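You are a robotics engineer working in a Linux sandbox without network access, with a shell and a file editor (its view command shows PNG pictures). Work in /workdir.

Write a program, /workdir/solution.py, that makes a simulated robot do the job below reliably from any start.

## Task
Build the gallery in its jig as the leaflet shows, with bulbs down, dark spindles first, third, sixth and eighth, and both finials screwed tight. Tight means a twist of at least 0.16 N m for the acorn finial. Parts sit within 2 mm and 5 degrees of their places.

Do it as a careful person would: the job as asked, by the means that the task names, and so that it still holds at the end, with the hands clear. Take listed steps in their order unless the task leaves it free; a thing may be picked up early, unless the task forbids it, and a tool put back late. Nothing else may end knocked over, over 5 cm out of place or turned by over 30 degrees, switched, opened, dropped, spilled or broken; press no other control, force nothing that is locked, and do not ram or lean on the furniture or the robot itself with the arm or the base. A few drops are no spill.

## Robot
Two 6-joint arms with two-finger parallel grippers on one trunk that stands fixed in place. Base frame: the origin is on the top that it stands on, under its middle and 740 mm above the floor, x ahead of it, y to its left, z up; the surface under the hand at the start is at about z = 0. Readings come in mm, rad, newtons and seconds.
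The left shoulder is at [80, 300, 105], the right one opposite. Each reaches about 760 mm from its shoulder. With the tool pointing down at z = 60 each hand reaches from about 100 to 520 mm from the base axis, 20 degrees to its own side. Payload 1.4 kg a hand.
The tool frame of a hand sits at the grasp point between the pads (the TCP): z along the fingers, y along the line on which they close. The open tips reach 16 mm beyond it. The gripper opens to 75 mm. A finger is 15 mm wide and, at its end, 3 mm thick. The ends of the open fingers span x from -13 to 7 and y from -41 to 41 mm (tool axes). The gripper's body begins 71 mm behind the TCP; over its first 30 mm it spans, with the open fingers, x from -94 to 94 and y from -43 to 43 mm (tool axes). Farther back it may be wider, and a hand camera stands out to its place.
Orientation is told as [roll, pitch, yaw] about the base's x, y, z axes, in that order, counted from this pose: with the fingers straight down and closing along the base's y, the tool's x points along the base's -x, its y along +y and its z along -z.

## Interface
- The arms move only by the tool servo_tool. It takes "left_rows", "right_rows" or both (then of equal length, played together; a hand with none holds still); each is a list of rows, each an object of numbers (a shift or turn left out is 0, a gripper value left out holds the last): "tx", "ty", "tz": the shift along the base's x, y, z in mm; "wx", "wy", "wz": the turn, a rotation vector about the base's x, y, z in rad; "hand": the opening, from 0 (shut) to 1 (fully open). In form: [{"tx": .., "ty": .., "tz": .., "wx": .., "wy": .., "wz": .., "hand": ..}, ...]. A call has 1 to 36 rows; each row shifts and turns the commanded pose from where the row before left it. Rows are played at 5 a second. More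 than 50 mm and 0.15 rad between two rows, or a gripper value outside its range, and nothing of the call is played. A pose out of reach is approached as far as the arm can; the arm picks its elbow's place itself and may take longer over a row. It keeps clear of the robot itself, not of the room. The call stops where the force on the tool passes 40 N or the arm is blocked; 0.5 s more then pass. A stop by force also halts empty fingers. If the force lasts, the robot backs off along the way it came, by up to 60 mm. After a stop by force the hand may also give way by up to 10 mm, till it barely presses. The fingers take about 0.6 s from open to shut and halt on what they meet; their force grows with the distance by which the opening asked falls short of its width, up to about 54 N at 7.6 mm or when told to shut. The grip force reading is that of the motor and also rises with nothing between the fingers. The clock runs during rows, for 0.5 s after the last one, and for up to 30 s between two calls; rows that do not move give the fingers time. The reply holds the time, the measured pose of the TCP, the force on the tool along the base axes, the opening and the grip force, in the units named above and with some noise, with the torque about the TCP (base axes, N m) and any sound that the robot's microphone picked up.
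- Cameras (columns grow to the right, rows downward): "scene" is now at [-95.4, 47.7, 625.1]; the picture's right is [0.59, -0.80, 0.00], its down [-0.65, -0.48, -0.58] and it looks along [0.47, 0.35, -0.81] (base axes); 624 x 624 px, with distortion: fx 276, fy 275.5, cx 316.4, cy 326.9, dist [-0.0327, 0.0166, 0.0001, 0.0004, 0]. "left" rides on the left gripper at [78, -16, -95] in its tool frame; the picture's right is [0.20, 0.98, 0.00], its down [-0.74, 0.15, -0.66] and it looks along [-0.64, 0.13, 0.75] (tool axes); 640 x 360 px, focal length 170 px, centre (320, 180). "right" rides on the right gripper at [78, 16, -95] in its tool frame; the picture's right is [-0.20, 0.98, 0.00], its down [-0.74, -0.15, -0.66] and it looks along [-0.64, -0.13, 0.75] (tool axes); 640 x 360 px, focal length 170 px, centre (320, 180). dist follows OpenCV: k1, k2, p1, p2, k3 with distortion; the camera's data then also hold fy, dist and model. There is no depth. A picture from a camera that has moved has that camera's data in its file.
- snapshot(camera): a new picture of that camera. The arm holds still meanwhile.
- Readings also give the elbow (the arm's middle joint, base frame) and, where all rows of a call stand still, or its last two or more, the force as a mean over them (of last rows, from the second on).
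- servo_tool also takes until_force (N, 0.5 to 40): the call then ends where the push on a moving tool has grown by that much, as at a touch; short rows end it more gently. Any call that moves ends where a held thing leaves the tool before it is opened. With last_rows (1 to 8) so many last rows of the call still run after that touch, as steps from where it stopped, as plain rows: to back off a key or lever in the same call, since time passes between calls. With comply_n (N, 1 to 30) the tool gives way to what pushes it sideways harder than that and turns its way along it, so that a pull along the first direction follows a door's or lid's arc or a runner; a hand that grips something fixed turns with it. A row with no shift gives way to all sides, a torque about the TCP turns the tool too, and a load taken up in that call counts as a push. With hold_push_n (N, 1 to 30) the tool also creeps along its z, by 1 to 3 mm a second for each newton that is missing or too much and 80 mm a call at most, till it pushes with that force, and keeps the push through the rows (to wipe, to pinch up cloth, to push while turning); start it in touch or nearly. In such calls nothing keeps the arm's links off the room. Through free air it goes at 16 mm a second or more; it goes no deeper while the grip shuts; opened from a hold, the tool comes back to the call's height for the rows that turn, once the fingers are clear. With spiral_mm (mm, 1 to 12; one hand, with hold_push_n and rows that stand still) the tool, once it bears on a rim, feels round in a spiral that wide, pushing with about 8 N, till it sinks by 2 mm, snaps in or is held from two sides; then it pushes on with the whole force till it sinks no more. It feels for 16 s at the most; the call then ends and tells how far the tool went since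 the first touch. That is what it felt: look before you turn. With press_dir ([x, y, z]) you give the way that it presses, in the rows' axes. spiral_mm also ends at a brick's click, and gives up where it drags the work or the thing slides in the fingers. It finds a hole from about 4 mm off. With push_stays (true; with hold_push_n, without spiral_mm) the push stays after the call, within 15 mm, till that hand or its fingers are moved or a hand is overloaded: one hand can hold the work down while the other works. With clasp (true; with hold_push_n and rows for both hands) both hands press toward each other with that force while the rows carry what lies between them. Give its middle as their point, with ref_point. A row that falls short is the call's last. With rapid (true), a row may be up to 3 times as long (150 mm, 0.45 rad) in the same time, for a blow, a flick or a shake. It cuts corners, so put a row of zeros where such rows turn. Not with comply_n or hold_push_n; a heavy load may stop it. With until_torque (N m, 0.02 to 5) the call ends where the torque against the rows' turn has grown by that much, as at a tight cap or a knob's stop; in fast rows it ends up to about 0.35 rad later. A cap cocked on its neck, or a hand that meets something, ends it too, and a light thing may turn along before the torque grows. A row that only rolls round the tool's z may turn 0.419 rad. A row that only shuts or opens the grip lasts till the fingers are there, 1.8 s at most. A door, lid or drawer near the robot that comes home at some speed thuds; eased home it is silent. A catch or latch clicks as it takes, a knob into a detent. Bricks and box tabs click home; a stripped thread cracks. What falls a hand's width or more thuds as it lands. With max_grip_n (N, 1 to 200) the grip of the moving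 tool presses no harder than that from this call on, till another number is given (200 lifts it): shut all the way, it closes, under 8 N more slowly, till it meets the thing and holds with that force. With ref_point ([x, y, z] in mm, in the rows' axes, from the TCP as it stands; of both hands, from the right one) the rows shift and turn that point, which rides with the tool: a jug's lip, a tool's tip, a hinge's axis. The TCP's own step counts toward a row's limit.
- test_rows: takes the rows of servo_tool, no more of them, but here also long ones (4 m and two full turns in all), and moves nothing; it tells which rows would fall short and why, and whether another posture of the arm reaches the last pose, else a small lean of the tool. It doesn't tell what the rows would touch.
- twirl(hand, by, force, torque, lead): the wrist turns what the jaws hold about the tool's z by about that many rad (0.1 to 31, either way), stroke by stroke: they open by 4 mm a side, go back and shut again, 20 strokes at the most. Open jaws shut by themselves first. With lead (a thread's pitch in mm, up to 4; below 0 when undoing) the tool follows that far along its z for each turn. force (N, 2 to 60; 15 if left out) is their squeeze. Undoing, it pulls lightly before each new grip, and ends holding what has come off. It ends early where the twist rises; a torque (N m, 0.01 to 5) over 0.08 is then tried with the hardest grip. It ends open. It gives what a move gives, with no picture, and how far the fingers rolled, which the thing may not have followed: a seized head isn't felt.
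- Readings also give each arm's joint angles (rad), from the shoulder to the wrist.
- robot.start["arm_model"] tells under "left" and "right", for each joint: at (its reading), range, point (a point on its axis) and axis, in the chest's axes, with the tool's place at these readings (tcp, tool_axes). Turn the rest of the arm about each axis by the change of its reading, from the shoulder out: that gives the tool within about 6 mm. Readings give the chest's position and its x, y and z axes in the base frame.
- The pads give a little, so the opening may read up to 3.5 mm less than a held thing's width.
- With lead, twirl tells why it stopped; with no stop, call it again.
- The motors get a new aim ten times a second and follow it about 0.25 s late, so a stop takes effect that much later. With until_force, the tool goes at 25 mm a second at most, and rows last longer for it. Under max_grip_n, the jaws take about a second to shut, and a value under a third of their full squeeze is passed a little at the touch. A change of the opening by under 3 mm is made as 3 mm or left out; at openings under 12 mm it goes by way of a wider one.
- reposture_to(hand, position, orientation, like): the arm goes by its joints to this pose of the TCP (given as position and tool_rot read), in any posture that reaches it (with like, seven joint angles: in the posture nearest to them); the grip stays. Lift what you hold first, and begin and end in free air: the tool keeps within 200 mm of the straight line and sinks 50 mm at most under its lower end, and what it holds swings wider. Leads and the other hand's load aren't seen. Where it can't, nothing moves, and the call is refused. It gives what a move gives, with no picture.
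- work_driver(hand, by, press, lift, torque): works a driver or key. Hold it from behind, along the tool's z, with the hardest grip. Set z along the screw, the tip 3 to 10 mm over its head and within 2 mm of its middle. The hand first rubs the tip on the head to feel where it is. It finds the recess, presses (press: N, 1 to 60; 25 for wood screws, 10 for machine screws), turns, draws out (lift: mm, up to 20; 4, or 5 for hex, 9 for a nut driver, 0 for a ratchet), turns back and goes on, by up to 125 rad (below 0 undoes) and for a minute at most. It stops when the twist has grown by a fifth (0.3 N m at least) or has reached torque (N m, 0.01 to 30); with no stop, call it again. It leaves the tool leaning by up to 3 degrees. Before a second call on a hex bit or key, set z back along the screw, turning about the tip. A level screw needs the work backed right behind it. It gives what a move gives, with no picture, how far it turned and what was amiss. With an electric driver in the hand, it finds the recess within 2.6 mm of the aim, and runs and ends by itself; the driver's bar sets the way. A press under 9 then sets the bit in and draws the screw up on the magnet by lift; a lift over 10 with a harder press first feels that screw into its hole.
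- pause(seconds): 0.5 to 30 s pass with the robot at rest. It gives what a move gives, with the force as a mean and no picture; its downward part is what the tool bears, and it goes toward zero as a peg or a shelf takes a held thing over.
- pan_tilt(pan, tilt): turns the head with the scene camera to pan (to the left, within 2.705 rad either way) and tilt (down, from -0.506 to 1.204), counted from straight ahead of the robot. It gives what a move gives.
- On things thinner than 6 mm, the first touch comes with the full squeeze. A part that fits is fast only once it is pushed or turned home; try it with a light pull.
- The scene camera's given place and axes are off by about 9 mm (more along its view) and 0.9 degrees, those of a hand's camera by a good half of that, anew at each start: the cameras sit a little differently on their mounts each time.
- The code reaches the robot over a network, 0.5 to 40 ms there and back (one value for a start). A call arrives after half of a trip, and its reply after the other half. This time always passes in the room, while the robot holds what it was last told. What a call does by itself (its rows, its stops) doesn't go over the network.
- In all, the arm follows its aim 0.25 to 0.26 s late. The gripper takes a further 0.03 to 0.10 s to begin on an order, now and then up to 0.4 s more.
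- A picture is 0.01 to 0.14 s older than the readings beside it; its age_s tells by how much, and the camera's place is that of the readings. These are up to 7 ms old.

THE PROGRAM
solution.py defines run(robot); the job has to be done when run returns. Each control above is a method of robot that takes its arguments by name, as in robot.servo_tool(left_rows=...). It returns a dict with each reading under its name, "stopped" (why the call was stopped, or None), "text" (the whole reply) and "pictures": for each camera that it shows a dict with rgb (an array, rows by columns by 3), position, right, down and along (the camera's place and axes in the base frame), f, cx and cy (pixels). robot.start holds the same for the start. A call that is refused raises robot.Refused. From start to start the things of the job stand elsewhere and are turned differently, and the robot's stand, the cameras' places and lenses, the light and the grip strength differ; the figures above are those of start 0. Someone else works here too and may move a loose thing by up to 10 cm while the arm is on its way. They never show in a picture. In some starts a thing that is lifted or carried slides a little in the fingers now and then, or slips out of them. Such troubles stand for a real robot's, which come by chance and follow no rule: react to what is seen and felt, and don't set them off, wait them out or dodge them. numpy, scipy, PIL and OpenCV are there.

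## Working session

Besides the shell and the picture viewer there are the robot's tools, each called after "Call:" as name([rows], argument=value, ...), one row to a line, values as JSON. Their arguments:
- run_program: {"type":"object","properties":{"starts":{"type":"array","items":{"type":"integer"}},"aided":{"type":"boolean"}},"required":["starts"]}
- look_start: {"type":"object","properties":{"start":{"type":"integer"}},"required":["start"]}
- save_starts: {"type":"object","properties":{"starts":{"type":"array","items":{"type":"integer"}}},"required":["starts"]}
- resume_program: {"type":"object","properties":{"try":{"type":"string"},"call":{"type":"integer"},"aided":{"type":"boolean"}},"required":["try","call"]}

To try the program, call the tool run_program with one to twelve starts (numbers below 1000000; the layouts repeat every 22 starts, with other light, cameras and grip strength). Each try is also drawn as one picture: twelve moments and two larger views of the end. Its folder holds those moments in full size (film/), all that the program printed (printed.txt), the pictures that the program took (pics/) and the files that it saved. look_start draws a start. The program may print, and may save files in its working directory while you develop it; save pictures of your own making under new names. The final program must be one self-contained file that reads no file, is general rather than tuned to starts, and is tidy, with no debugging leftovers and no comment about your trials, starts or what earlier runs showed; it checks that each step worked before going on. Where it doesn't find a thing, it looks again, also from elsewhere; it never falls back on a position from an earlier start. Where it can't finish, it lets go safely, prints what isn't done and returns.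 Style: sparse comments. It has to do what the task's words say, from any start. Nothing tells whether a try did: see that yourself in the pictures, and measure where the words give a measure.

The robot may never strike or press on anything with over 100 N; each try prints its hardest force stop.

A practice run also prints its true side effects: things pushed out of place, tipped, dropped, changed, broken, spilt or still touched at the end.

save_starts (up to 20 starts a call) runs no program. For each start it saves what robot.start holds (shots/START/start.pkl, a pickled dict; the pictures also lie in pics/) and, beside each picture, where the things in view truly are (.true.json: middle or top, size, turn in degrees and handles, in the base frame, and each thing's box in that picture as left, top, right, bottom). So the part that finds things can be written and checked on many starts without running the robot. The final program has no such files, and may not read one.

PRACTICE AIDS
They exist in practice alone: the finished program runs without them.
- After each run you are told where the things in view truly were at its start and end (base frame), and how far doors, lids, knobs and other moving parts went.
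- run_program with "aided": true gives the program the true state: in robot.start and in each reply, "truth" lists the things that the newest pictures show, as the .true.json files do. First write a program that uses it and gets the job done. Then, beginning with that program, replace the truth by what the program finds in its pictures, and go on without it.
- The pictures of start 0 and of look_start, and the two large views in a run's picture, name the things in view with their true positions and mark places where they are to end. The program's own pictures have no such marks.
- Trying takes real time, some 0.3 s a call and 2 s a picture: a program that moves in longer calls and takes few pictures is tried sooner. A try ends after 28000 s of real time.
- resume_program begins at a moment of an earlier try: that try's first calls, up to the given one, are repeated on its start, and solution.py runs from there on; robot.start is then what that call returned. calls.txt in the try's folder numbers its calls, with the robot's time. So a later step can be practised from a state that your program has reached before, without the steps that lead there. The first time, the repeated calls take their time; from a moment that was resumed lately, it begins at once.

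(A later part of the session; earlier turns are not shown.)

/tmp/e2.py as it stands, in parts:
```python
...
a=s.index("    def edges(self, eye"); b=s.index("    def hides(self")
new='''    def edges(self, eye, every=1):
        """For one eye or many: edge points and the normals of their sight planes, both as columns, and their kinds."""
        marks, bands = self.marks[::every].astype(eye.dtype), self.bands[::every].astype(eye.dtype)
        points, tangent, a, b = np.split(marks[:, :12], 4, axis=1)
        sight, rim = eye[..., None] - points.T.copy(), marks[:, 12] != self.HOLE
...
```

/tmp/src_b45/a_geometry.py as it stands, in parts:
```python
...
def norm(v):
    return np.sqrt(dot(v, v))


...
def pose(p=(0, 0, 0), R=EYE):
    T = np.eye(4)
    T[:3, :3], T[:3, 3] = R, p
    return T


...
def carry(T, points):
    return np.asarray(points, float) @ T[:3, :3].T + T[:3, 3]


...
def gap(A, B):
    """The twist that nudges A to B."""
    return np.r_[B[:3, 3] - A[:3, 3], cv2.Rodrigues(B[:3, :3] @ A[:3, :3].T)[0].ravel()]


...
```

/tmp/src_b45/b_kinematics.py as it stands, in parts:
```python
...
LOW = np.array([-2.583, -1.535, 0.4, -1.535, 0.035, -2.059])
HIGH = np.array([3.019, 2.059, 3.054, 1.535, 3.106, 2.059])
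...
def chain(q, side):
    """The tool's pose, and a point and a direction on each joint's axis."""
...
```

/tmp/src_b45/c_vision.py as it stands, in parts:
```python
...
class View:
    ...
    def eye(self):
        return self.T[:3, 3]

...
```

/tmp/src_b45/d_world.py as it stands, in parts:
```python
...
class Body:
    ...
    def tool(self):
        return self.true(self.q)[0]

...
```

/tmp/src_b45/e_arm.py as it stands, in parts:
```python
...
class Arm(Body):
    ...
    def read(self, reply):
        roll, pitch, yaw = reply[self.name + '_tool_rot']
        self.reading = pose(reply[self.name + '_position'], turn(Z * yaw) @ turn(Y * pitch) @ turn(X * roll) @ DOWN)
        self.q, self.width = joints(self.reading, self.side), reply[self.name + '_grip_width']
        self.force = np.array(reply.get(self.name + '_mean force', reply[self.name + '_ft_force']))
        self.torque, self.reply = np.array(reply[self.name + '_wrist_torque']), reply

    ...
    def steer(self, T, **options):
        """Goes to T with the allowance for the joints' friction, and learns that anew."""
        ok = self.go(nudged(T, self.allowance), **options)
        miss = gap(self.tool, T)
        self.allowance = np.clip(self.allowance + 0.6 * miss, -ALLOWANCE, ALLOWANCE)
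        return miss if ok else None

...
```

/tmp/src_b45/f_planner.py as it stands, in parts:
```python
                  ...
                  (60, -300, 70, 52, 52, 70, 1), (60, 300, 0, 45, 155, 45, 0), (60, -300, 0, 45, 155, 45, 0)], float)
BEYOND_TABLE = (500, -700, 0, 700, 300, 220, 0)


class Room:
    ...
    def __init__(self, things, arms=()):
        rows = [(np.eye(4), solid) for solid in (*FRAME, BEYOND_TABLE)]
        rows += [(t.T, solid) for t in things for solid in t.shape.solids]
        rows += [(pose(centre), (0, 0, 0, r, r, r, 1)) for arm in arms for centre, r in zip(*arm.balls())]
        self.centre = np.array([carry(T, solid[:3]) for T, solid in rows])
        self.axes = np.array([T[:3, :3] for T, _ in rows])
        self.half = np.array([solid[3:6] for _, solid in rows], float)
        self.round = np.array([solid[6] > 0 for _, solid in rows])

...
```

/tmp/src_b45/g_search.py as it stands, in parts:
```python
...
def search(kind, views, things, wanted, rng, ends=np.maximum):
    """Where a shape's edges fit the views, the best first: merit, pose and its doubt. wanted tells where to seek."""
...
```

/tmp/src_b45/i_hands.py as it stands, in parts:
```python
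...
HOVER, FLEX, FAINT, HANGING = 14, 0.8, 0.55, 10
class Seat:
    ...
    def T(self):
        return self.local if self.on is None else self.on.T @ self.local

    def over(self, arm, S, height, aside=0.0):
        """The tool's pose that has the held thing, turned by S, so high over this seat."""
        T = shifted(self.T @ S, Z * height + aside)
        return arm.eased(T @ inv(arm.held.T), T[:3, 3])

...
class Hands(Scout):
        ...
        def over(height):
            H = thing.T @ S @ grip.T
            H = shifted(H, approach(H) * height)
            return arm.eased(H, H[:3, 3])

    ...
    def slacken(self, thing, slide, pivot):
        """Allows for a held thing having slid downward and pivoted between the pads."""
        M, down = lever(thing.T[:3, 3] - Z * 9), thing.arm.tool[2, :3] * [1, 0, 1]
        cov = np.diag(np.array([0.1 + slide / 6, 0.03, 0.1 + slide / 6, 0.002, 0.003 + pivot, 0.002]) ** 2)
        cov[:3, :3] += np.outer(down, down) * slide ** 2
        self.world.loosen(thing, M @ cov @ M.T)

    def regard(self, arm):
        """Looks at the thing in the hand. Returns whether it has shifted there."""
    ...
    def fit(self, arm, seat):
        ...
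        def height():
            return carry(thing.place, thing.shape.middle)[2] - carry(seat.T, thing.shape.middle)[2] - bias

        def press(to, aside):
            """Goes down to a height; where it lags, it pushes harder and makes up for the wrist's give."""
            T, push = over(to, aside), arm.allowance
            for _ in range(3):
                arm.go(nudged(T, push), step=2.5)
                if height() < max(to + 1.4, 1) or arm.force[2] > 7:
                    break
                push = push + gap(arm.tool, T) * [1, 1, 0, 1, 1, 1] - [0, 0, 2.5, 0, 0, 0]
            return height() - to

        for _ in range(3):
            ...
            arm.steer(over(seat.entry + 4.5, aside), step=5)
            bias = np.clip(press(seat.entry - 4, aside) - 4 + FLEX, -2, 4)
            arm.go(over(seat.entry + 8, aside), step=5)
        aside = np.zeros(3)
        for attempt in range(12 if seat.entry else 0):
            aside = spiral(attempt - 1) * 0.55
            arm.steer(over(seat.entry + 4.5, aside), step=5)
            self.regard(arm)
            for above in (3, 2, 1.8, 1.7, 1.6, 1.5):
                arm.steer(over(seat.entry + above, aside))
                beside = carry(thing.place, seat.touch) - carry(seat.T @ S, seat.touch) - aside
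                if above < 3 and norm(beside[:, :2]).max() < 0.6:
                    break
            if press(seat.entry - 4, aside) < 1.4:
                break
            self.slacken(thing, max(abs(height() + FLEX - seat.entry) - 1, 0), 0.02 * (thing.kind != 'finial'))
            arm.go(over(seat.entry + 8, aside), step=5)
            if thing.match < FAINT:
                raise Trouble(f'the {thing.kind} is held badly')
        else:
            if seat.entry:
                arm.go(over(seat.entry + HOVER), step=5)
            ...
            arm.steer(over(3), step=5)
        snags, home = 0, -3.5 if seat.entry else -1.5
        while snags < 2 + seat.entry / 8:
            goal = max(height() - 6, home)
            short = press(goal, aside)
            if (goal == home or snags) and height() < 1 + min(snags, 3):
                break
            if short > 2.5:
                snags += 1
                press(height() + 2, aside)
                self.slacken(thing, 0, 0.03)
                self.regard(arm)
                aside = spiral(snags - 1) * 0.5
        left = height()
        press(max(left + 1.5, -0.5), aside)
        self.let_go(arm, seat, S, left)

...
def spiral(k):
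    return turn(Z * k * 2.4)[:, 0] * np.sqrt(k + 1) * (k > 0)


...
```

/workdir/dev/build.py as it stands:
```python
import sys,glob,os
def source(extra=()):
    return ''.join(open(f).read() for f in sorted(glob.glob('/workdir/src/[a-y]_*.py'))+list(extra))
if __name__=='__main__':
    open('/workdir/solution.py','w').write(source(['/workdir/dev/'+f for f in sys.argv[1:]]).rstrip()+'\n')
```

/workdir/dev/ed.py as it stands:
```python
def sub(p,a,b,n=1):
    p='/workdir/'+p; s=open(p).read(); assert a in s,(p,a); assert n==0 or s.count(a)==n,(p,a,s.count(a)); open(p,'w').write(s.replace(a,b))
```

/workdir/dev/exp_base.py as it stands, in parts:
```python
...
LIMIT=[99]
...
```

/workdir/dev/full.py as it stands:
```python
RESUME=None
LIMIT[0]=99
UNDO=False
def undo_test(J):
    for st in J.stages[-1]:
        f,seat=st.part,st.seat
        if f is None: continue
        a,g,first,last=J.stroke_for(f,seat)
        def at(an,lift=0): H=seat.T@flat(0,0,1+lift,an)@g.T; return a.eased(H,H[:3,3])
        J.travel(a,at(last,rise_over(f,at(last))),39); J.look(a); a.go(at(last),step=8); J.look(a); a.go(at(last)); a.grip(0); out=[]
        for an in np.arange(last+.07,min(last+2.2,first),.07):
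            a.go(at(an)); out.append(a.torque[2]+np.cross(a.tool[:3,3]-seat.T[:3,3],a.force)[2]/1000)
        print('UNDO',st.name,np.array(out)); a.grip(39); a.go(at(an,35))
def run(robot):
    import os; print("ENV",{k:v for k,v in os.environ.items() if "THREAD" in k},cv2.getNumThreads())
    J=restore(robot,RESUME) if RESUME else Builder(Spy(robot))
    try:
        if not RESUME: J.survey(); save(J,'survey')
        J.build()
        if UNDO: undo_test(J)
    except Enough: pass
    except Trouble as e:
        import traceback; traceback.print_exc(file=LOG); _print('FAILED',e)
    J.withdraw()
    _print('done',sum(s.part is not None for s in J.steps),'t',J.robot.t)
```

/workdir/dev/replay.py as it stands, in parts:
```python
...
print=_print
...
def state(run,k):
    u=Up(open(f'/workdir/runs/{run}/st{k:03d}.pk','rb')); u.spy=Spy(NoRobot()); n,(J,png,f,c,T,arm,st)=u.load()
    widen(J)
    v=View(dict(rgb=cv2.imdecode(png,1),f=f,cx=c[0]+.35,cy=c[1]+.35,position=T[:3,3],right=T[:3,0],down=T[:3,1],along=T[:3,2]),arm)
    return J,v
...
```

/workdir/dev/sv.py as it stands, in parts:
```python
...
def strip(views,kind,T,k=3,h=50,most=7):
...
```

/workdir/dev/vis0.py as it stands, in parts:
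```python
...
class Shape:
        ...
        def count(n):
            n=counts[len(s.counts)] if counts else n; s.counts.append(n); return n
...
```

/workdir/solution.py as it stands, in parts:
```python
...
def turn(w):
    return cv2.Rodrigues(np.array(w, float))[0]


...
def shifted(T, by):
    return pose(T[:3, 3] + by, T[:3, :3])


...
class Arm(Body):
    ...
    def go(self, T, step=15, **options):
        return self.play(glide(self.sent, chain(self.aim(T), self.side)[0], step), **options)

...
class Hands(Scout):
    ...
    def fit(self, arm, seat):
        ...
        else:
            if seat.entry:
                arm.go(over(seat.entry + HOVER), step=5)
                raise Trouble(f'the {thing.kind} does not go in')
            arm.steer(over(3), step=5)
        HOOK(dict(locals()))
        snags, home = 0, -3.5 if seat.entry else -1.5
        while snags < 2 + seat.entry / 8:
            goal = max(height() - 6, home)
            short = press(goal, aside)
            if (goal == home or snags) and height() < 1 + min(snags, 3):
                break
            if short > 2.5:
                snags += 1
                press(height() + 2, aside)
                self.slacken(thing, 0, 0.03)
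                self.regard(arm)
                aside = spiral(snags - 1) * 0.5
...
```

View /tmp/m.png

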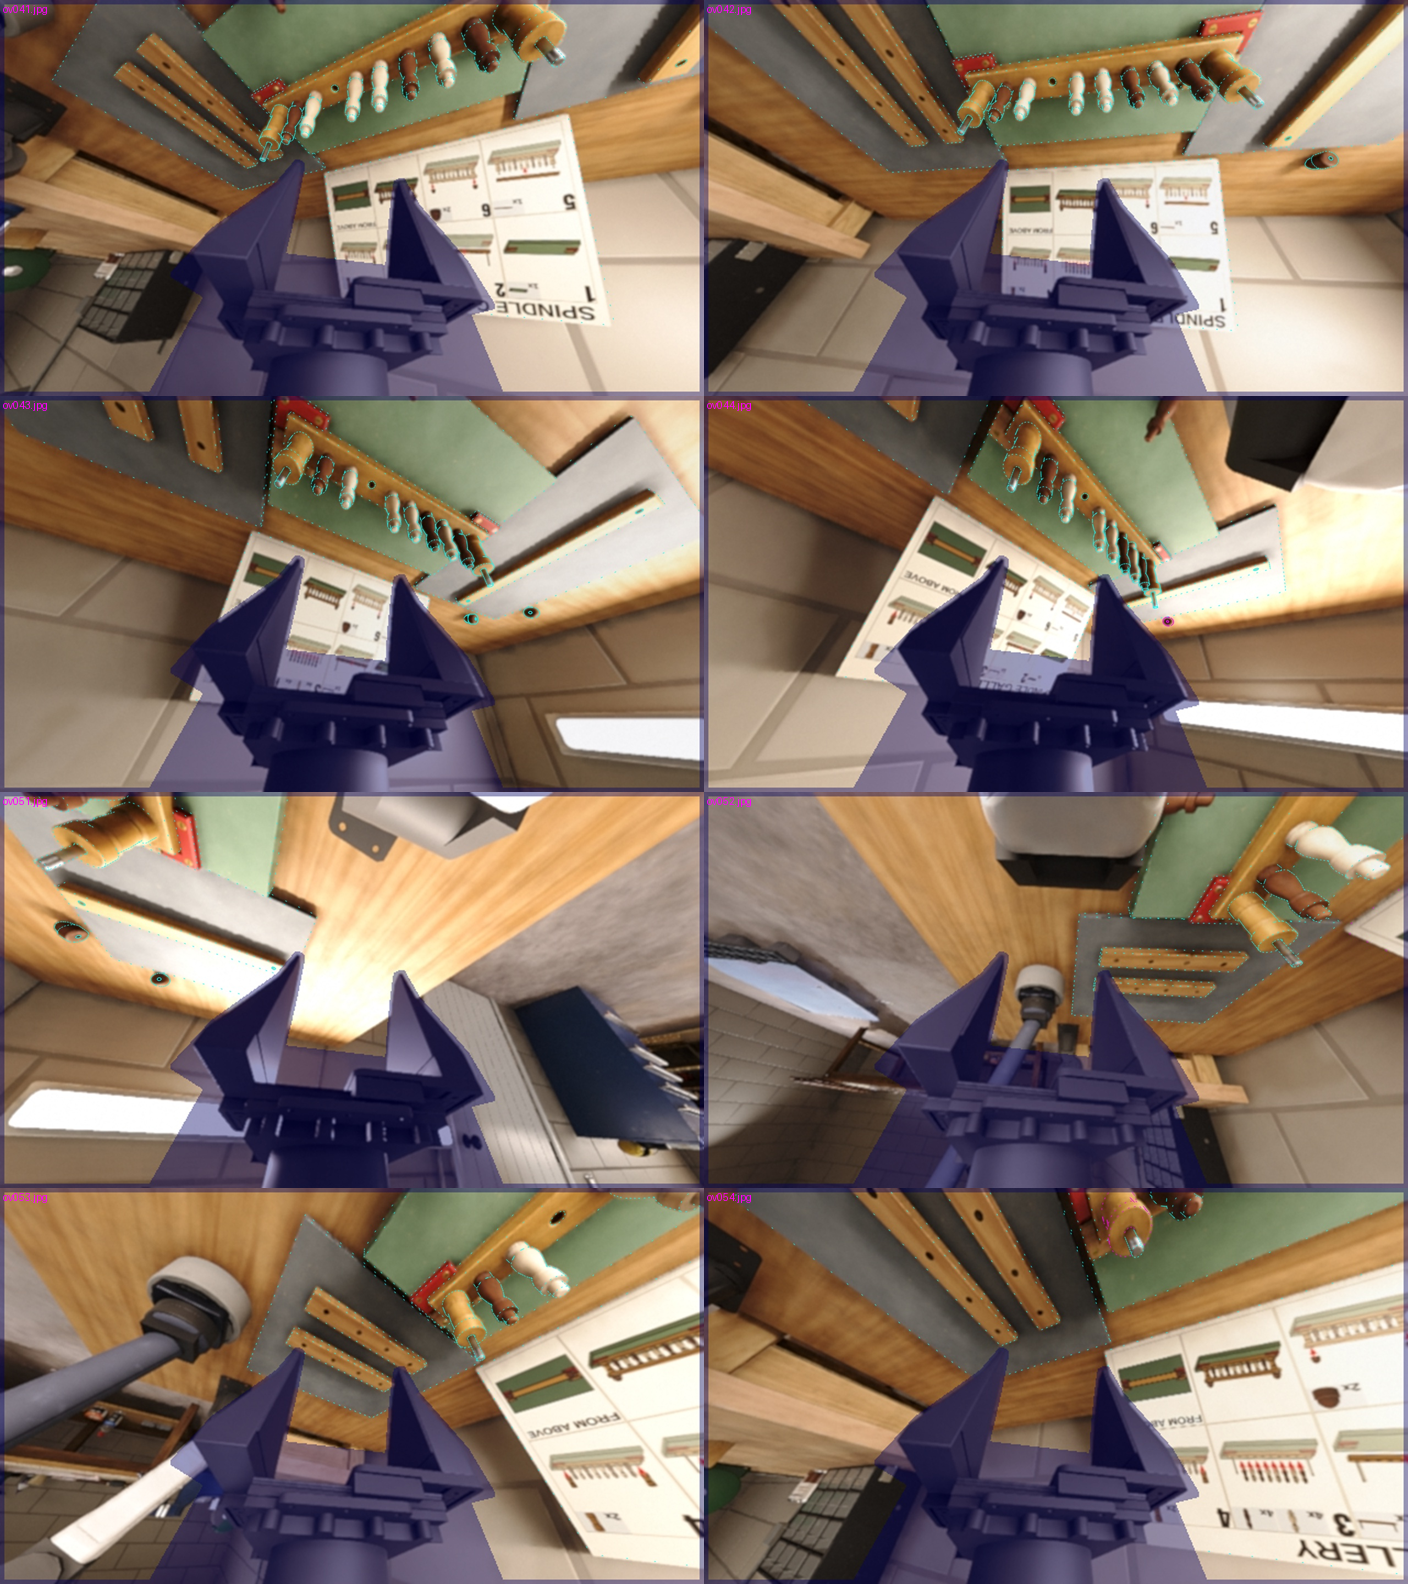

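```bash
cd /workdir && cat > /tmp/t.py <<'E'
exec(open('/workdir/dev/replay.py').read())
np.set_printoptions(suppress=True,precision=2,linewidth=160)
for l in open('/workdir/runs/046_start403/q.txt'):
    v=np.array(l.split(),float)
    if 1076<=v[0]<=1096:
        q=v[8:14]; T,p,a=chain(q,int(v[1])); print(int(v[0]),'q',q,'tcp',T[:3,3].round(),'z',T[:3,2],'elbow',p[2].round(),'wrist',p[3].round(),p[4].round(),'F',v[14:17],'lag',(v[2:8]-q).round(2))
print(LOW,HIGH)
for k in (150,151,152,153,154,155):
    J,v=state('046_start403',k); a=v.arm; print(k,a.name,a.tool[:3,3].round(),'eye',v.eye.round(),a.q, 'leaflet',[ (t.T[:3,3].round(),t.T[:3,1]) for t in J.world.things if t.kind=='leaflet'])
E
python /tmp/t.py; sed -n 60,117p src/b_kinematics.py
```

```text
1078 q [0.45 0.76 0.93 0.83 1.56 0.01] tcp [559. -53. 106.] z [ 0.52  0.27 -0.81] elbow [ 241. -212.  297.] wrist [ 466. -102.  327.] [505. -83. 267.] F [7.2 5.1 1.8] lag [ 0.   -0.   -0.   -0.01 -0.01 -0.01]
1080 q [ 0.18  0.97  0.55  1.22  0.83 -0.91] tcp [ 575. -117.  110.] z [ 0.15  0.72 -0.68] elbow [ 295. -257.  253.] wrist [ 533. -213.  323.] [ 561. -208.  255.] F [-14.8   7.8   0. ] lag [-0.03  0.03 -0.04 -0.04 -0.01 -0.01]
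1082 q [0.59 0.92 0.7  1.07 2.32 0.88] tcp [564. -68. 105.] z [ 0.65 -0.39 -0.66] elbow [ 251. -172.  265.] wrist [456. -33. 314.] [483. -15. 247.] F [8.3 5.1 2.3] lag [ 0.03 -0.1   0.17 -0.07 -0.04  0.05]
1084 q [0.32 0.92 0.58 1.13 1.56 0.03] tcp [ 582. -125.  110.] z [ 0.46  0.17 -0.87] elbow [ 279. -228.  264.] wrist [ 507. -153.  341.] [ 542. -142.  277.] F [-13.2  -2.3  -3.3] lag [-0.    0.    0.01 -0.03 -0.01 -0.02]
1086 q [ 0.01  0.89  0.74  1.18  0.75 -0.96] tcp [ 579. -198.  105.] z [ 0.21  0.73 -0.65] elbow [ 286. -297.  270.] wrist [ 534. -295.  316.] [ 558. -294.  246.] F [-18.1   7.3  -4.5] lag [-0.01 -0.03  0.05 -0.13  0.06  0.03]
1089 q [0.27 0.85 0.73 1.06 1.55 0.01] tcp [ 581. -154.  104.] z [ 0.46  0.14 -0.88] elbow [ 271. -242.  279.] wrist [ 508. -178.  336.] [ 542. -168.  271.] F [5.2 1.5 2.7] lag [ 0.   -0.01  0.01 -0.03 -0.   -0.  ]
1091 q [ 0.04  0.98  0.51  1.38  0.89 -0.9 ] tcp [ 569. -203.  106.] z [ 0.18  0.64 -0.75] elbow [ 299. -291.  252.] wrist [ 539. -282.  330.] [ 558. -281.  259.] F [0.2 8.3 5.5] lag [-0.02 -0.03  0.06 -0.17  0.03 -0.01]
1094 q [0.24 0.28 1.28 1.49 2.1  1.34] tcp [ 410. -264.  181.] z [ 0.19 -0.47 -0.86] elbow [ 151. -278.  359.] wrist [ 389. -221.  420.] [ 395. -219.  346.] F [4.  0.7 2.3] lag [ 0.01 -0.04  0.05 -0.02 -0.    0.02]
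1096 q [-0.05  0.11  1.41  1.31  1.7   0.38] tcp [ 386. -323.  197.] z [ 0.3  -0.15 -0.94] elbow [ 110. -303.  367.] wrist [ 352. -315.  439.] [ 374. -316.  368.] F [4.7 0.4 2.9] lag [-0.    0.01 -0.01  0.01 -0.02 -0.01]
[-2.58 -1.53  0.4  -1.53  0.04 -2.06] [3.02 2.06 3.05 1.53 3.11 2.06]
150 right [ 562. -104.  110.] eye [ 526. -230.  118.] [ 0.18  0.97  0.55  1.22  0.83 -0.91] leaflet [(array([496., 365.,   1.]), array([ 1.  ,  0.02, -0.01]))]
151 right [549. -55. 106.] eye [464.   5. 107.] [0.59 0.92 0.7  1.07 2.32 0.88] leaflet [(array([496., 365.,   1.]), array([ 1.  ,  0.02, -0.01]))]
152 right [ 568. -112.  112.] eye [ 468. -145.  155.] [0.32 0.92 0.58 1.13 1.56 0.03] leaflet [(array([496., 365.,   1.]), array([ 1.  ,  0.02, -0.01]))]
153 right [ 567. -185.  105.] eye [ 517. -305.  110.] [ 0.01  0.89  0.74  1.18  0.75 -0.96] leaflet [(array([496., 365.,   1.]), array([ 1.  ,  0.02, -0.01]))]
154 right [ 569. -143.  105.] eye [ 468. -170.  150.] [0.27 0.85 0.73 1.06 1.55 0.01] leaflet [(array([496., 365.,   1.]), array([ 1.  ,  0.02, -0.01]))]
155 right [ 557. -191.  107.] eye [ 503. -305.  130.] [ 0.04  0.98  0.51  1.38  0.89 -0.9 ] leaflet [(array([496., 365.,   1.]), array([ 1.  ,  0.02, -0.01]))]
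    """The level direction from the arm's base to its wrist."""
    return unit((T[:3, 3] - T[:3, :3] @ TOOL - base_of(side)) * [1, 1, 0])


def overhang(q):
    """How far the wrist lies ahead of the base's axis."""
    upper, fore, wrist = np.cumsum(q[1:4])
    return SHOULDER[0] + UPPER * np.sin(upper) + FORE * np.sin(fore) - CRANK * np.cos(fore) + WRIST * np.sin(wrist)


def leeway(q):
    return min((q - LOW).min(), (HIGH - q).min(), (overhang(q) - 30) / 300)


def gravity(T, points, axes):
    """The torque of the arm's own weight on each joint, in N m."""
    centres = np.vstack([(points[1:4] + points[2:5]) / 2, points[4] + 20 * T[:3, 2], carry(T, (-40, 0, -85))])
    out = np.zeros(6)
    for j in range(1, 6):
        arm = MASSES[j - 1:] @ (centres[j - 1:] - points[j])
        out[j] = 9.81e-3 * (axes[j, 1] * arm[0] - axes[j, 0] * arm[1])
    return out


def on_finger(points, sign, width):
    return (points + Y * width / 2) * [1, sign, 1]


@lru_cache(None)
def hand_balls(side, width):
    """Balls (x, y, z, radius) in the tool frame that cover the fingers and the body."""
    finger = []
    for z in (14.5, 11, 7, 3, -2, -7, -13, -20, -28, -37, -47, -58):
        thick = np.interp(-z, (-16, 12.8, 51), (3, 7.5, 23.5))
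        back = np.interp(-z, (-16, -0.5, 60), (-5, -18, -70)) + thick / 2
        front = 7 - thick / 2
        finger += [(x, thick / 2, z, thick * 0.55) for x in np.linspace(back, front, int((front - back) / thick * 1.3) + 2)]
    finger = np.array(finger)
    fingers = np.vstack([np.c_[on_finger(finger[:, :3], sign, width), finger[:, 3]] for sign in (-1, 1)])
    body = [(x, y, z, 17) for x in np.linspace(-80, -5, 5) for y in (-32, -11, 11, 32) for z in (-76, -98)]
    body += [(78, -16 * side, -97, 23), (50, -10 * side, -108, 18), (25, -5 * side, -112, 18)]
    body += [(-44, 0, z, 38) for z in (-125, -150, -175)]
    return fingers, np.array(body, float)


def elbow_room(T, points, side):
    """How far the hand keeps from its own upper arm."""
    balls = np.vstack(hand_balls(side, round(FULL_OPEN)))
    v, along = carry(T, balls[:, :3]) - points[1], unit(points[2] - points[1])
    return (norm(v - np.outer(np.clip(v @ along, 0, UPPER), along)) - balls[:, 3]).min() - 56


def arm_balls(points, axes, side):
    links = [points[k] + (points[k + 1] - points[k]) * f for k in (2, 3) for f in (0, 0.25, 0.5, 0.75)]
    motor = [points[4] + side * axes[4] * d for d in (35, 65)]
    return np.array(links + motor), np.array([45] * 8 + [36] * 2)
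```

```bash
cd /workdir && cat > /tmp/esc.py <<'E'
import re,glob,collections
S=collections.defaultdict(list)
for d in sorted(glob.glob('runs/03[4-9]*/log.txt')+glob.glob('runs/04[0-5]*/log.txt')):
    cur=None
    for l in open(d):
        if l.startswith('PLAN'):
            m=re.match(r'PLAN (\w+ ?\w*) \[.*(direct|STOP)',l); cur=m and dict(kind=m[1].strip(),to=m[2],z=[])
        elif l.startswith('    press') and cur:
            m=re.match(r'    press \[(\d+)\] to z (\S+) miss \[\s*(\S+)\s+(\S+)\s+(\S+)',l)
            if m: cur['z'].append((int(m[1]),float(m[2]),float(m[5])))
        elif l.startswith('LETGO') and cur:
            z=cur['z']; left=float(re.search(r'left (\S+)',l)[1])
            if z and cur['to']=='direct':
                end=z[-1][1]+z[-1][2]-left
                for a,b in zip(z,z[1:]):
                    h=a[1]+a[2]-end
                    if b[0]==a[0]+1 and abs(a[1]-b[1]-2.5)<.06 and h>10:
                        S[cur['kind'],min(int(a[2]),7)].append(a[1]+a[2]-b[1]-b[2])
            cur=None
for k in sorted(S): print(k,len(S[k]),'went on (>2.6 mm):',sum(x>2.6 for x in S[k]))
E
python /tmp/esc.py; grep -n "def paint" -A14 src/c_vision.py; sed -n 1,60p dev/mock.py
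```

```text
('finial', 0) 5 went on (>2.6 mm): 0
('finial', 1) 1 went on (>2.6 mm): 0
('finial', 2) 7 went on (>2.6 mm): 0
('finial', 3) 2 went on (>2.6 mm): 0
('finial', 4) 1 went on (>2.6 mm): 0
('finial', 6) 1 went on (>2.6 mm): 0
('finial', 7) 8 went on (>2.6 mm): 1
('post', -1) 1 went on (>2.6 mm): 0
('post', 0) 54 went on (>2.6 mm): 29
('post', 1) 69 went on (>2.6 mm): 51
('post', 2) 25 went on (>2.6 mm): 9
('post', 3) 16 went on (>2.6 mm): 4
('post', 4) 20 went on (>2.6 mm): 4
('post', 5) 13 went on (>2.6 mm): 2
('post', 6) 17 went on (>2.6 mm): 1
('post', 7) 10 went on (>2.6 mm): 1
('top rail', 0) 9 went on (>2.6 mm): 6
('top rail', 1) 5 went on (>2.6 mm): 5
('top rail', 2) 1 went on (>2.6 mm): 1
45:    def paint(self, image, hull, value):
46-        pixels, depth = self.project(hull)
47-        if depth.max() > 5:
48-            cv2.fillConvexPoly(image, cv2.convexHull(np.clip(pixels, -9e3, 9e3).round().astype(np.int32)), value)
49-
50-    def cover(self, hulls, margin):
51-        """Masks out these convex bodies and the picture's border."""
52-        mask, self.maps = np.zeros_like(self.mask), {}
53-        for hull in hulls:
54-            self.paint(mask, hull, 1)
55-        mask = cv2.dilate(mask, np.ones((2 * margin + 1,) * 2, np.uint8))
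56-        self.mask = np.pad(mask[4:-4, 4:-4], 4, constant_values=1)
57-
58-    def sample(self, image, pixels):
59-        return cv2.remap(image, np.float32(pixels[..., 0]), np.float32(pixels[..., 1]), cv2.INTER_LINEAR, borderMode=cv2.BORDER_REPLICATE)
import sys,json,glob; sys.path.insert(0,'/workdir/dev')
def layout(st):
    T={}
    for k in (st%22,st%22+22):
      for f in glob.glob(f'/workdir/shots/{k}/pics/*.true.json'):
        J=json.load(open(f))
        for t in (J if isinstance(J,list) else J['things']):
            if 'yaw' in t: T[(t['name'],round(t['centre'][0]/30),round(t['centre'][1]/30))]=t
    return list(T.values())
class Mock:
    class Refused(Exception): pass
    def __init__(s,st):
        d=pickle.load(open(f'/workdir/shots/{st}/start.pkl','rb')); s.truth=layout(st); s.t=0; s.w={'left':75.,'right':75.}; s.T={}; s.stop=0; s.mz=0
        for h in s.w:
            r,p,y=d[h+'_tool_rot']; s.T[h]=pose(d[h+'_position'],turn(Z*y)@turn(Y*p)@turn(X*r)@DOWN)
        s.start=s.reply(); s.start['pictures']=d['pictures']
    def reply(s):
        from scipy.spatial.transform import Rotation as Ro
        r=dict(stopped=None,text='',time=s.t,truth=s.truth)
        for h in s.w:
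            r.update({h+'_position':s.T[h][:3,3].tolist(),h+'_tool_rot':Ro.from_matrix(s.T[h][:3,:3]@DOWN).as_euler('xyz').tolist(),h+'_grip_width':s.w[h],h+'_ft_force':[0,0,0],h+'_wrist_torque':[0,0,max(0,s.mz-6*2*np.pi)*.8],h+'_grasp_force':0})
        return r
    def servo_tool(s,left_rows=None,right_rows=None,**k):
        for h,rows in(('left',left_rows),('right',right_rows)):
            for r in rows or []:
                d=np.array([r.get(x,0) for x in('tx','ty','tz','wx','wy','wz')]); assert norm(d[:3])<=50 and (norm(d[3:])<=.15 or k.get('rapid')),d
                s.T[h]=nudged(s.T[h],d); s.t+=.2; q=joints(s.T[h],1 if h=='left' else -1)
                if leeway(q)<-.02: print('MOCK out of reach',h,q)
                if 'hand' in r: s.w[h]=r['hand']*75 if r['hand']>0 else s.stop
                if s.w[h]==s.stop: s.mz-=d[5]
        s.t+=.5; return s.reply()
def mockify():
    Arm.snapshot=lambda a: None
    def study(s,v):
        NL[0]+=1
        for t in s.world.things: t.match=t.share=1
    Scout.study=study; take=Hands.take; screw=Builder.screw; lose=Thing.lose
    def tk(s,arm,thing,grip,*a,**k): s.robot._r.stop=grip.width-1; return take(s,arm,thing,grip,*a,**k)
    def sc(s,*a): s.robot._r.mz=0; return screw(s,*a)
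    def ls(t): t.was=t.place; lose(t)
    def loc(s,t):
        T=t.was
        if t.kind=='finial' and lean(T)>1: T=flat(*t.last_seen[:2],level(s.known(),t.last_seen[None])[0],heading(T[:3,2]))@RESTS['finial'][2]
        s.world.put(t,T,doubt(1,1,.01,.01))
    Hands.take=tk; Builder.screw=sc; Thing.lose=ls; Scout.locate=loc
def mock_job(st,turn_by=0):
    m=Mock(st); J=Builder(Spy(m)); w=J.world; L,R=J.arms; L.ready=R.ready=True
    for a in J.arms: a.follow([raised(a.q,a.side,40)])
    R.follow([joints(stance(-1,*PARK['right']),-1)])
    seen=[]
    def add(kind,T,**k):
        if any(kind==a and norm(b-T[:3,3])<20 for a,b in seen): return
        seen.append((kind,T[:3,3])); t=next((o for o in w.owners if isinstance(o,Thing) and o.kind==kind and o.T is None),None) or J.new(kind); w.put(t,T,doubt(1,1,.01,.01),**k); return t
    for kind,T,n in from_truth(m.truth):
        if kind!='spindle': add(kind,T)
    pass
    for t in m.truth:
        if t['tilt']>3:
            kind='post' if 'post' in t['name'] else 'finial'; x,y,z=t['centre']; out=heading(np.array([x-60,y-300]))
            yaw=np.radians(LYING.get((st%22,round(x/100)),np.degrees(out)))+turn_by
```

```bash
cd /workdir && python - <<'E'
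import glob,re
rows=[]
for d in sorted(glob.glob('runs/03[3-9]*/log.txt')+glob.glob('runs/04*/log.txt')):
    L=[l.strip() for l in open(d) if l.startswith('PICK leaflet')]
    if L:
        st=int(d.split('start')[1].split('/')[0]); rows.append((st%22,st,len(L),L[-1][13:90]))
rows.sort()
print(len(rows),'tries; with more than one pick:',[r for r in rows if r[2]>1])
seen={}
for lay,st,n,l in rows:
    m=re.match(r'\[\s*(\S+)\s+(\S+)\s+(\S+)\] axis \[\s*(\S+)\s+(\S+)\s+.*rating (\S+)',l); seen.setdefault(lay,[]).append('%s,%s ax%s r%s'%(m[1],m[2],m[4],m[6]) if m else l)
for k in seen: print(k,' | '.join(seen[k]))
E
```

```text
65 tries; with more than one pick: []
0 494.,330. ax0. r0.84 | 494.,329. ax0. r0.85
1 588.,326. ax-0. r0.90 | 588.,326. ax-0. r0.91 | 590.,327. ax-0.01 r0.95
2 644.,77. ax0. r0.73 | 640.,78. ax0. r0.81 | 643.,79. ax0. r0.79
3 497.,335. ax0.01 r0.82
4 591.,343. ax-0. r0.94 | 591.,343. ax-0. r0.95 | 590.,344. ax-0. r0.89
5 505.,299. ax-0.01 r0.88 | 506.,299. ax-0.01 r0.82 | 506.,299. ax-0.01 r0.84
6 593.,412. ax0.01 r0.87 | 593.,413. ax0.01 r0.85 | 594.,412. ax0. r0.87 | 594.,414. ax0.01 r0.88
7 469.,365. ax0.02 r0.81 | 469.,365. ax0.02 r0.80 | 470.,364. ax0.01 r0.81 | 469.,365. ax0.02 r0.79
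8 601.,289. ax0. r0.88 | 602.,289. ax-0. r0.94 | 602.,289. ax0. r0.94
9 483.,343. ax-0.03 r0.82 | 482.,344. ax-0.03 r0.85 | 483.,343. ax-0.03 r0.83
10 595.,332. ax-0.01 r0.94 | 593.,331. ax-0.01 r0.94 | 594.,330. ax-0.01 r0.96 | 594.,331. ax-0.01 r0.94 | 594.,331. ax-0.02 r0.96 | 593.,331. ax-0.02 r0.95
11 586.,296. ax-0.02 r0.91 | 586.,296. ax-0.02 r0.92 | 586.,297. ax-0.01 r0.94 | 587.,295. ax-0.01 r0.91
12 586.,123. ax-0. r0.82 | 586.,125. ax-0. r0.78 | 586.,125. ax-0. r0.79
13 581.,334. ax-0. r0.95 | 580.,332. ax-0. r0.95 | 580.,333. ax0. r0.96 | 580.,334. ax0. r0.94 | 579.,333. ax0. r0.91
14 601.,378. ax0.02 r0.92 | 601.,377. ax0.02 r0.95 | 601.,378. ax0.02 r0.93
15 511.,404. ax-0.05 r0.83 | 510.,404. ax-0.05 r0.84
16 519.,264. ax0.01 r0.82 | 519.,264. ax0.01 r0.83
17 650.,80. ax0.02 r0.76
18 486.,331. ax0. r0.84 | 484.,332. ax-0. r0.86 | 486.,330. ax-0. r0.84
19 493.,386. ax-0.02 r0.83 | 493.,386. ax-0.02 r0.84
20 499.,247. ax-0.03 r0.84 | 499.,247. ax-0.03 r0.81 | 498.,247. ax-0.03 r0.84
21 600.,340. ax0.03 r0.93 | 600.,339. ax0.02 r0.94
```

```bash
cd /workdir && cat > /tmp/e1.py <<'E'
exec(open('/workdir/dev/ed.py').read())
sub('src/f_planner.py',"BEYOND_TABLE = (500, -700, 0, 700, 300, 220, 0)\n","BEYOND_TABLE = (500, -700, 0, 700, 300, 220, 0)\nBEHIND_LEAFLET = (0, 300, 400, 1500, 200, 400, 0)  # a wall may stand there\n")
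sub('src/f_planner.py',"        rows += [(pose(centre),","        rows += [(t.T, BEHIND_LEAFLET) for t in things if t.kind == 'leaflet']\n        rows += [(pose(centre),")
sub('src/i_hands.py',"""                if height() < max(to + 1.4, 1) or arm.force[2] > 7:
                    break
                push = push + gap(arm.tool, T) * [1, 1, 0, 1, 1, 1] - [0, 0, 2.5, 0, 0, 0]
            return height() - to
""","""                if not max(to + 1.4, 1) < height() < max(to + 3.8, HANGING) or arm.force[2] > 7:
                    break
                push = push + gap(arm.tool, T) * [1, 1, 0, 1, 1, 1] - [0, 0, 2.5, 0, 0, 0]
            return height() - to

        def line_up(rim, aside):
            for above in (3, 2, 1.8, 1.7, 1.6, 1.5):
                arm.steer(over(rim + above, aside))
                beside = carry(thing.place, seat.touch) - carry(seat.T @ S, seat.touch) - aside
                if above < 3 and norm(beside[:, :2]).max() < 0.6:
                    break
""")
sub('src/i_hands.py',"""            for above in (3, 2, 1.8, 1.7, 1.6, 1.5):
                arm.steer(over(seat.entry + above, aside))
                beside = carry(thing.place, seat.touch) - carry(seat.T @ S, seat.touch) - aside
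                if above < 3 and norm(beside[:, :2]).max() < 0.6:
                    break
            if press(""","""            line_up(seat.entry, aside)
            if press(""")
sub('src/i_hands.py',"""                snags += 1
                press(height() + 2, aside)
                self.slacken(thing, 0, 0.03)
                self.regard(arm)
                aside = spiral(snags - 1) * 0.5
""","""                snags, ledge = snags + 1, height()
                press(ledge + 2, aside)
                self.slacken(thing, 0, 0.03)
                self.regard(arm)
                aside = spiral(snags - 1) * 0.5
                if ledge > HANGING:
                    line_up(ledge + FLEX, aside)
""")
E
python /tmp/e1.py && sed -n 60,100p dev/mock.py
```

```text
            yaw=np.radians(LYING.get((st%22,round(x/100)),np.degrees(out)))+turn_by
            add(kind,flat(x,y,0,yaw)@RESTS[kind][1+(t['tilt']>100)] if t['tilt']>60 else flat(x,y,z,yaw)@spin(Y*np.radians(t['tilt']))@pose(-14*Z))
        if 'leaflet' in t['name']: add('leaflet',flat(*t['centre'][:2],0,np.radians(t['yaw']))@pose(-29*Y))
    if st%22==2: add('finial',flat(536,428,9))
    if not get(J,'leaflet'): add('leaflet',flat(J.jig.T[0,3]+260,J.jig.T[1,3],0,-np.pi/2))
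    sp=[t for t in m.truth if 'spindle' in t['name']]; P=np.array([t['centre'] for t in sp]); pass
    if not get(J,'stand'): add('stand',flat(P[:,0].min()+100,P[:,1].min(),0))
    for t in sp:
        o=add('spindle',flat(*t['centre'][:2],12),on=get(J,'stand')[0])
        if o: o.sunk=9; (J.dark if 'dark' in t['name'] else J.pale).append(o)
    return J
LYING={(0,4):-21,(1,3):90,(2,6):-25,(2,3):99,(7,4):-9,(7,3):86,(7,1):100}
if __name__=='__main__':
    import os; os.makedirs('/tmp/mock',exist_ok=True); os.chdir('/tmp/mock')
    exec(open('/workdir/solution.py').read()); mockify()
    def save(*a): pass
    def print(*a,**k):
        if not str(a[0]).startswith(('   ','LETGO')): _print(*a,flush=True)
    for st in sys.argv[1:]:
        print('=====',st); J=mock_job(int(st)); print([len(x) for x in (J.dark,J.pale,J.posts,J.finials)])
        try: J.build()
        except Exception as e:
            import traceback; _print(traceback.format_exc()[-600:])
        print('time %.0f'%J.robot.t,'calls',J.robot.n,'looks',NL[0]); NL[0]=0
```

```bash
cd /workdir && python dev/build.py devlib.py exp_base.py full.py && sed 's/^BEHIND_LEAFLET = (0, 300,/BEHIND_LEAFLET = (0, 3000,/' solution.py > /tmp/sol_nowall.py && sed "s#/workdir/solution.py#/tmp/sol_nowall.py#; s#/tmp/mock#/tmp/mockb#g" dev/mock.py > /tmp/mock_b.py && export OMP_NUM_THREADS=1 OPENBLAS_NUM_THREADS=1 && (timeout 560 python dev/mock.py $(seq 0 21) > /tmp/mock_new.txt 2>&1 & timeout 560 python /tmp/mock_b.py $(seq 0 21) > /tmp/mock_old.txt 2>&1; wait); grep -c ===== /tmp/mock_new.txt /tmp/mock_old.txt; diff <(sed 's/ [0-9.]*s$//' /tmp/mock_old.txt) <(sed 's/ [0-9.]*s$//' /tmp/mock_new.txt) | grep -v CHECKPOINT | head -60
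```

```text
/tmp/mock_new.txt:22
/tmp/mock_old.txt:22
```

```bash
cd /workdir && grep -c "^time" /tmp/mock_new.txt; grep -c "Traceback\|Trying\|no way" /tmp/mock_new.txt; cat > dev/exp14.py <<'E'
RESUME='/workdir/runs/045_start403/end_post_2.pkl'
LIMIT[0]=11
HS=dict(n=0,res=[],rng=np.random.default_rng(3),local=None)
def HOOK(L):
    s,arm,seat,thing,over,height,snags,aside=[L[k] for k in 'self arm seat thing over height snags aside'.split()]
    if thing.kind!='post' or not seat.entry or HS['n']>8 or (height()>72.5 and snags<12): return snags,aside
    if HS['local'] is None: HS['local']=seat.local
    HS['res'].append(snags if snags<12 else 99); HS['n']+=1; print('TRIAL',HS['res'],'h %.1f'%height())
    if HS['n']>8: seat.local=HS['local']; return 0,aside
    arm.go(over(82,aside),step=5)
    off=turn(Z*HS['rng'].uniform(0,6.28))@X*HS['rng'].uniform(0,1.0); seat.local=shifted(HS['local'],off); print('OFF',off.round(1))
    arm.steer(over(82)); return 0,np.zeros(3)
E
cat > /tmp/hook.py <<'E'
s=open('/workdir/solution.py').read()
a="            goal = max(height() - 6, home)\n"
assert s.count(a)==1
open('/workdir/solution.py','w').write(s.replace(a,"            snags, aside = HOOK(dict(locals()))\n"+a))
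E
python dev/build.py devlib.py exp_base.py full.py exp14.py && python /tmp/hook.py && python -c "import ast;ast.parse(open('solution.py').read())"
```

```text
22
0
```

Call:
resume_program(try="045_start403", call=332)

```text
start 403: the program ran to its end; ended at 590 s after 76 calls; force stops 0; side effects: none; picture: runs/047_start403/film.png
truly, at the start (base frame, mm): gallery jig middle [235.0, 330.0, 18.0], turned -90.0 degrees; gallery foot rail middle [235.0, 550.0, 62.0], turned 0.0 degrees; gallery top rail middle [235.0, 625.0, 17.0], turned 0.0 degrees; end post middle [102.0, 831.0, 11.0], turned -171.0 degrees; end post middle [254.0, 781.0, 39.0], turned -116.0 degrees; dark spindle middle [135.0, 90.0, 51.0], turned -90.0 degrees; dark spindle middle [190.0, 90.0, 51.0], turned -90.0 degrees; dark spindle middle [245.0, 90.0, 51.0], turned -90.0 degrees; dark spindle middle [300.0, 90.0, 51.0], turned -90.0 degrees; pale spindle middle [135.0, 15.0, 51.0], turned -90.0 degrees; pale spindle middle [190.0, 15.0, 51.0], turned -90.0 degrees; pale spindle middle [245.0, 15.0, 51.0], turned -90.0 degrees; pale spindle middle [300.0, 15.0, 51.0], turned -90.0 degrees; acorn finial middle [327.0, 821.0, 13.0], turned 134.0 degrees; acorn finial middle [431.0, 727.0, 12.0], turned -95.0 degrees; gallery leaflet middle [515.0, 356.0, 133.0], turned -90.0 degrees
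truly, at the end (base frame, mm): gallery jig middle [235.0, 330.0, 18.0], turned -90.0 degrees; gallery foot rail middle [235.0, 330.0, 79.0], turned 90.0 degrees; gallery top rail middle [235.0, 625.0, 17.0], turned 0.0 degrees; end post middle [235.0, 203.0, 76.0], turned -81.0 degrees; end post middle [235.0, 457.0, 76.0], turned -113.0 degrees; dark spindle middle [235.0, 428.0, 76.0], turned 60.0 degrees; dark spindle middle [235.0, 372.0, 76.0], turned 60.0 degrees; dark spindle middle [235.0, 288.0, 76.0], turned -90.0 degrees; dark spindle middle [235.0, 232.0, 76.0], turned -60.0 degrees; pale spindle middle [235.0, 400.0, 76.0], turned 75.0 degrees; pale spindle middle [235.0, 344.0, 76.0], turned 60.0 degrees; pale spindle middle [235.0, 316.0, 76.0], turned -30.0 degrees; pale spindle middle [235.0, 260.0, 76.0], turned -42.0 degrees; acorn finial middle [431.0, 727.0, 12.0], turned -95.0 degrees; left gallery parts board middle [235.0, 645.0, 5.0], turned -90.0 degrees; gallery leaflet middle [515.0, 356.0, 133.0], turned -90.0 degrees
done 11 t 590.1
```

```bash
cd /workdir && grep "TRIAL\|OFF\|LETGO" runs/047_start403/log.txt | head -50; ls runs | tail -20; wc -l src/*.py; diff -r /tmp/src_b45 src
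```

```text
TRIAL [0] h 68.2
OFF [0.2 0.1 0. ]
TRIAL [0, 0] h 70.7
OFF [ 0.2 -0.6  0. ]
TRIAL [0, 0, 0] h 68.8
OFF [0.4 0.2 0. ]
TRIAL [0, 0, 0, 0] h 72.1
OFF [-0.2  0.   0. ]
TRIAL [0, 0, 0, 0, 0] h 71.7
OFF [-0.  -0.1  0. ]
TRIAL [0, 0, 0, 0, 0, 0] h 71.5
OFF [-0.4  0.3  0. ]
TRIAL [0, 0, 0, 0, 0, 0, 0] h 69.9
OFF [-0.5  0.2  0. ]
TRIAL [0, 0, 0, 0, 0, 0, 0, 0] h 68.1
OFF [-0.1 -1.   0. ]
TRIAL [0, 0, 0, 0, 0, 0, 0, 0, 0] h 65.8
LETGO post left -1.2 [ 0. -0.  0.] match 0.71
042_start315
043_start101
043_start120
043_start46
043_start55
044_start101
044_start55
045_start400
045_start401
045_start402
045_start403
045_start404
045_start405
045_start406
045_start407
045_start408
045_start409
045_start410
046_start403
047_start403
   249 src/a_geometry.py
   117 src/b_kinematics.py
   216 src/c_vision.py
   247 src/d_world.py
   128 src/e_arm.py
   173 src/f_planner.py
   169 src/g_search.py
   203 src/h_scout.py
   365 src/i_hands.py
   198 src/j_builder.py
    11 src/z_run.py
  2076 total
diff -r /tmp/src_b45/f_planner.py src/f_planner.py
6a7
> BEHIND_LEAFLET = (0, 300, 400, 1500, 200, 400, 0)  # a wall may stand there
14a16
>         rows += [(t.T, BEHIND_LEAFLET) for t in things if t.kind == 'leaflet']
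diff -r /tmp/src_b45/i_hands.py src/i_hands.py
213c213
<                 if height() < max(to + 1.4, 1) or arm.force[2] > 7:
---
>                 if not max(to + 1.4, 1) < height() < max(to + 3.8, HANGING) or arm.force[2] > 7:
217a218,224
>         def line_up(rim, aside):
>             for above in (3, 2, 1.8, 1.7, 1.6, 1.5):
>                 arm.steer(over(rim + above, aside))
>                 beside = carry(thing.place, seat.touch) - carry(seat.T @ S, seat.touch) - aside
>                 if above < 3 and norm(beside[:, :2]).max() < 0.6:
>                     break
> 
239,243c246
<             for above in (3, 2, 1.8, 1.7, 1.6, 1.5):
<                 arm.steer(over(seat.entry + above, aside))
<                 beside = carry(thing.place, seat.touch) - carry(seat.T @ S, seat.touch) - aside
<                 if above < 3 and norm(beside[:, :2]).max() < 0.6:
<                     break
---
>             line_up(seat.entry, aside)
262,263c265,266
<                 snags += 1
<                 press(height() + 2, aside)
---
>                 snags, ledge = snags + 1, height()
>                 press(ledge + 2, aside)
266a270,271
>                 if ledge > HANGING:
>                     line_up(ledge + FLEX, aside)
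```

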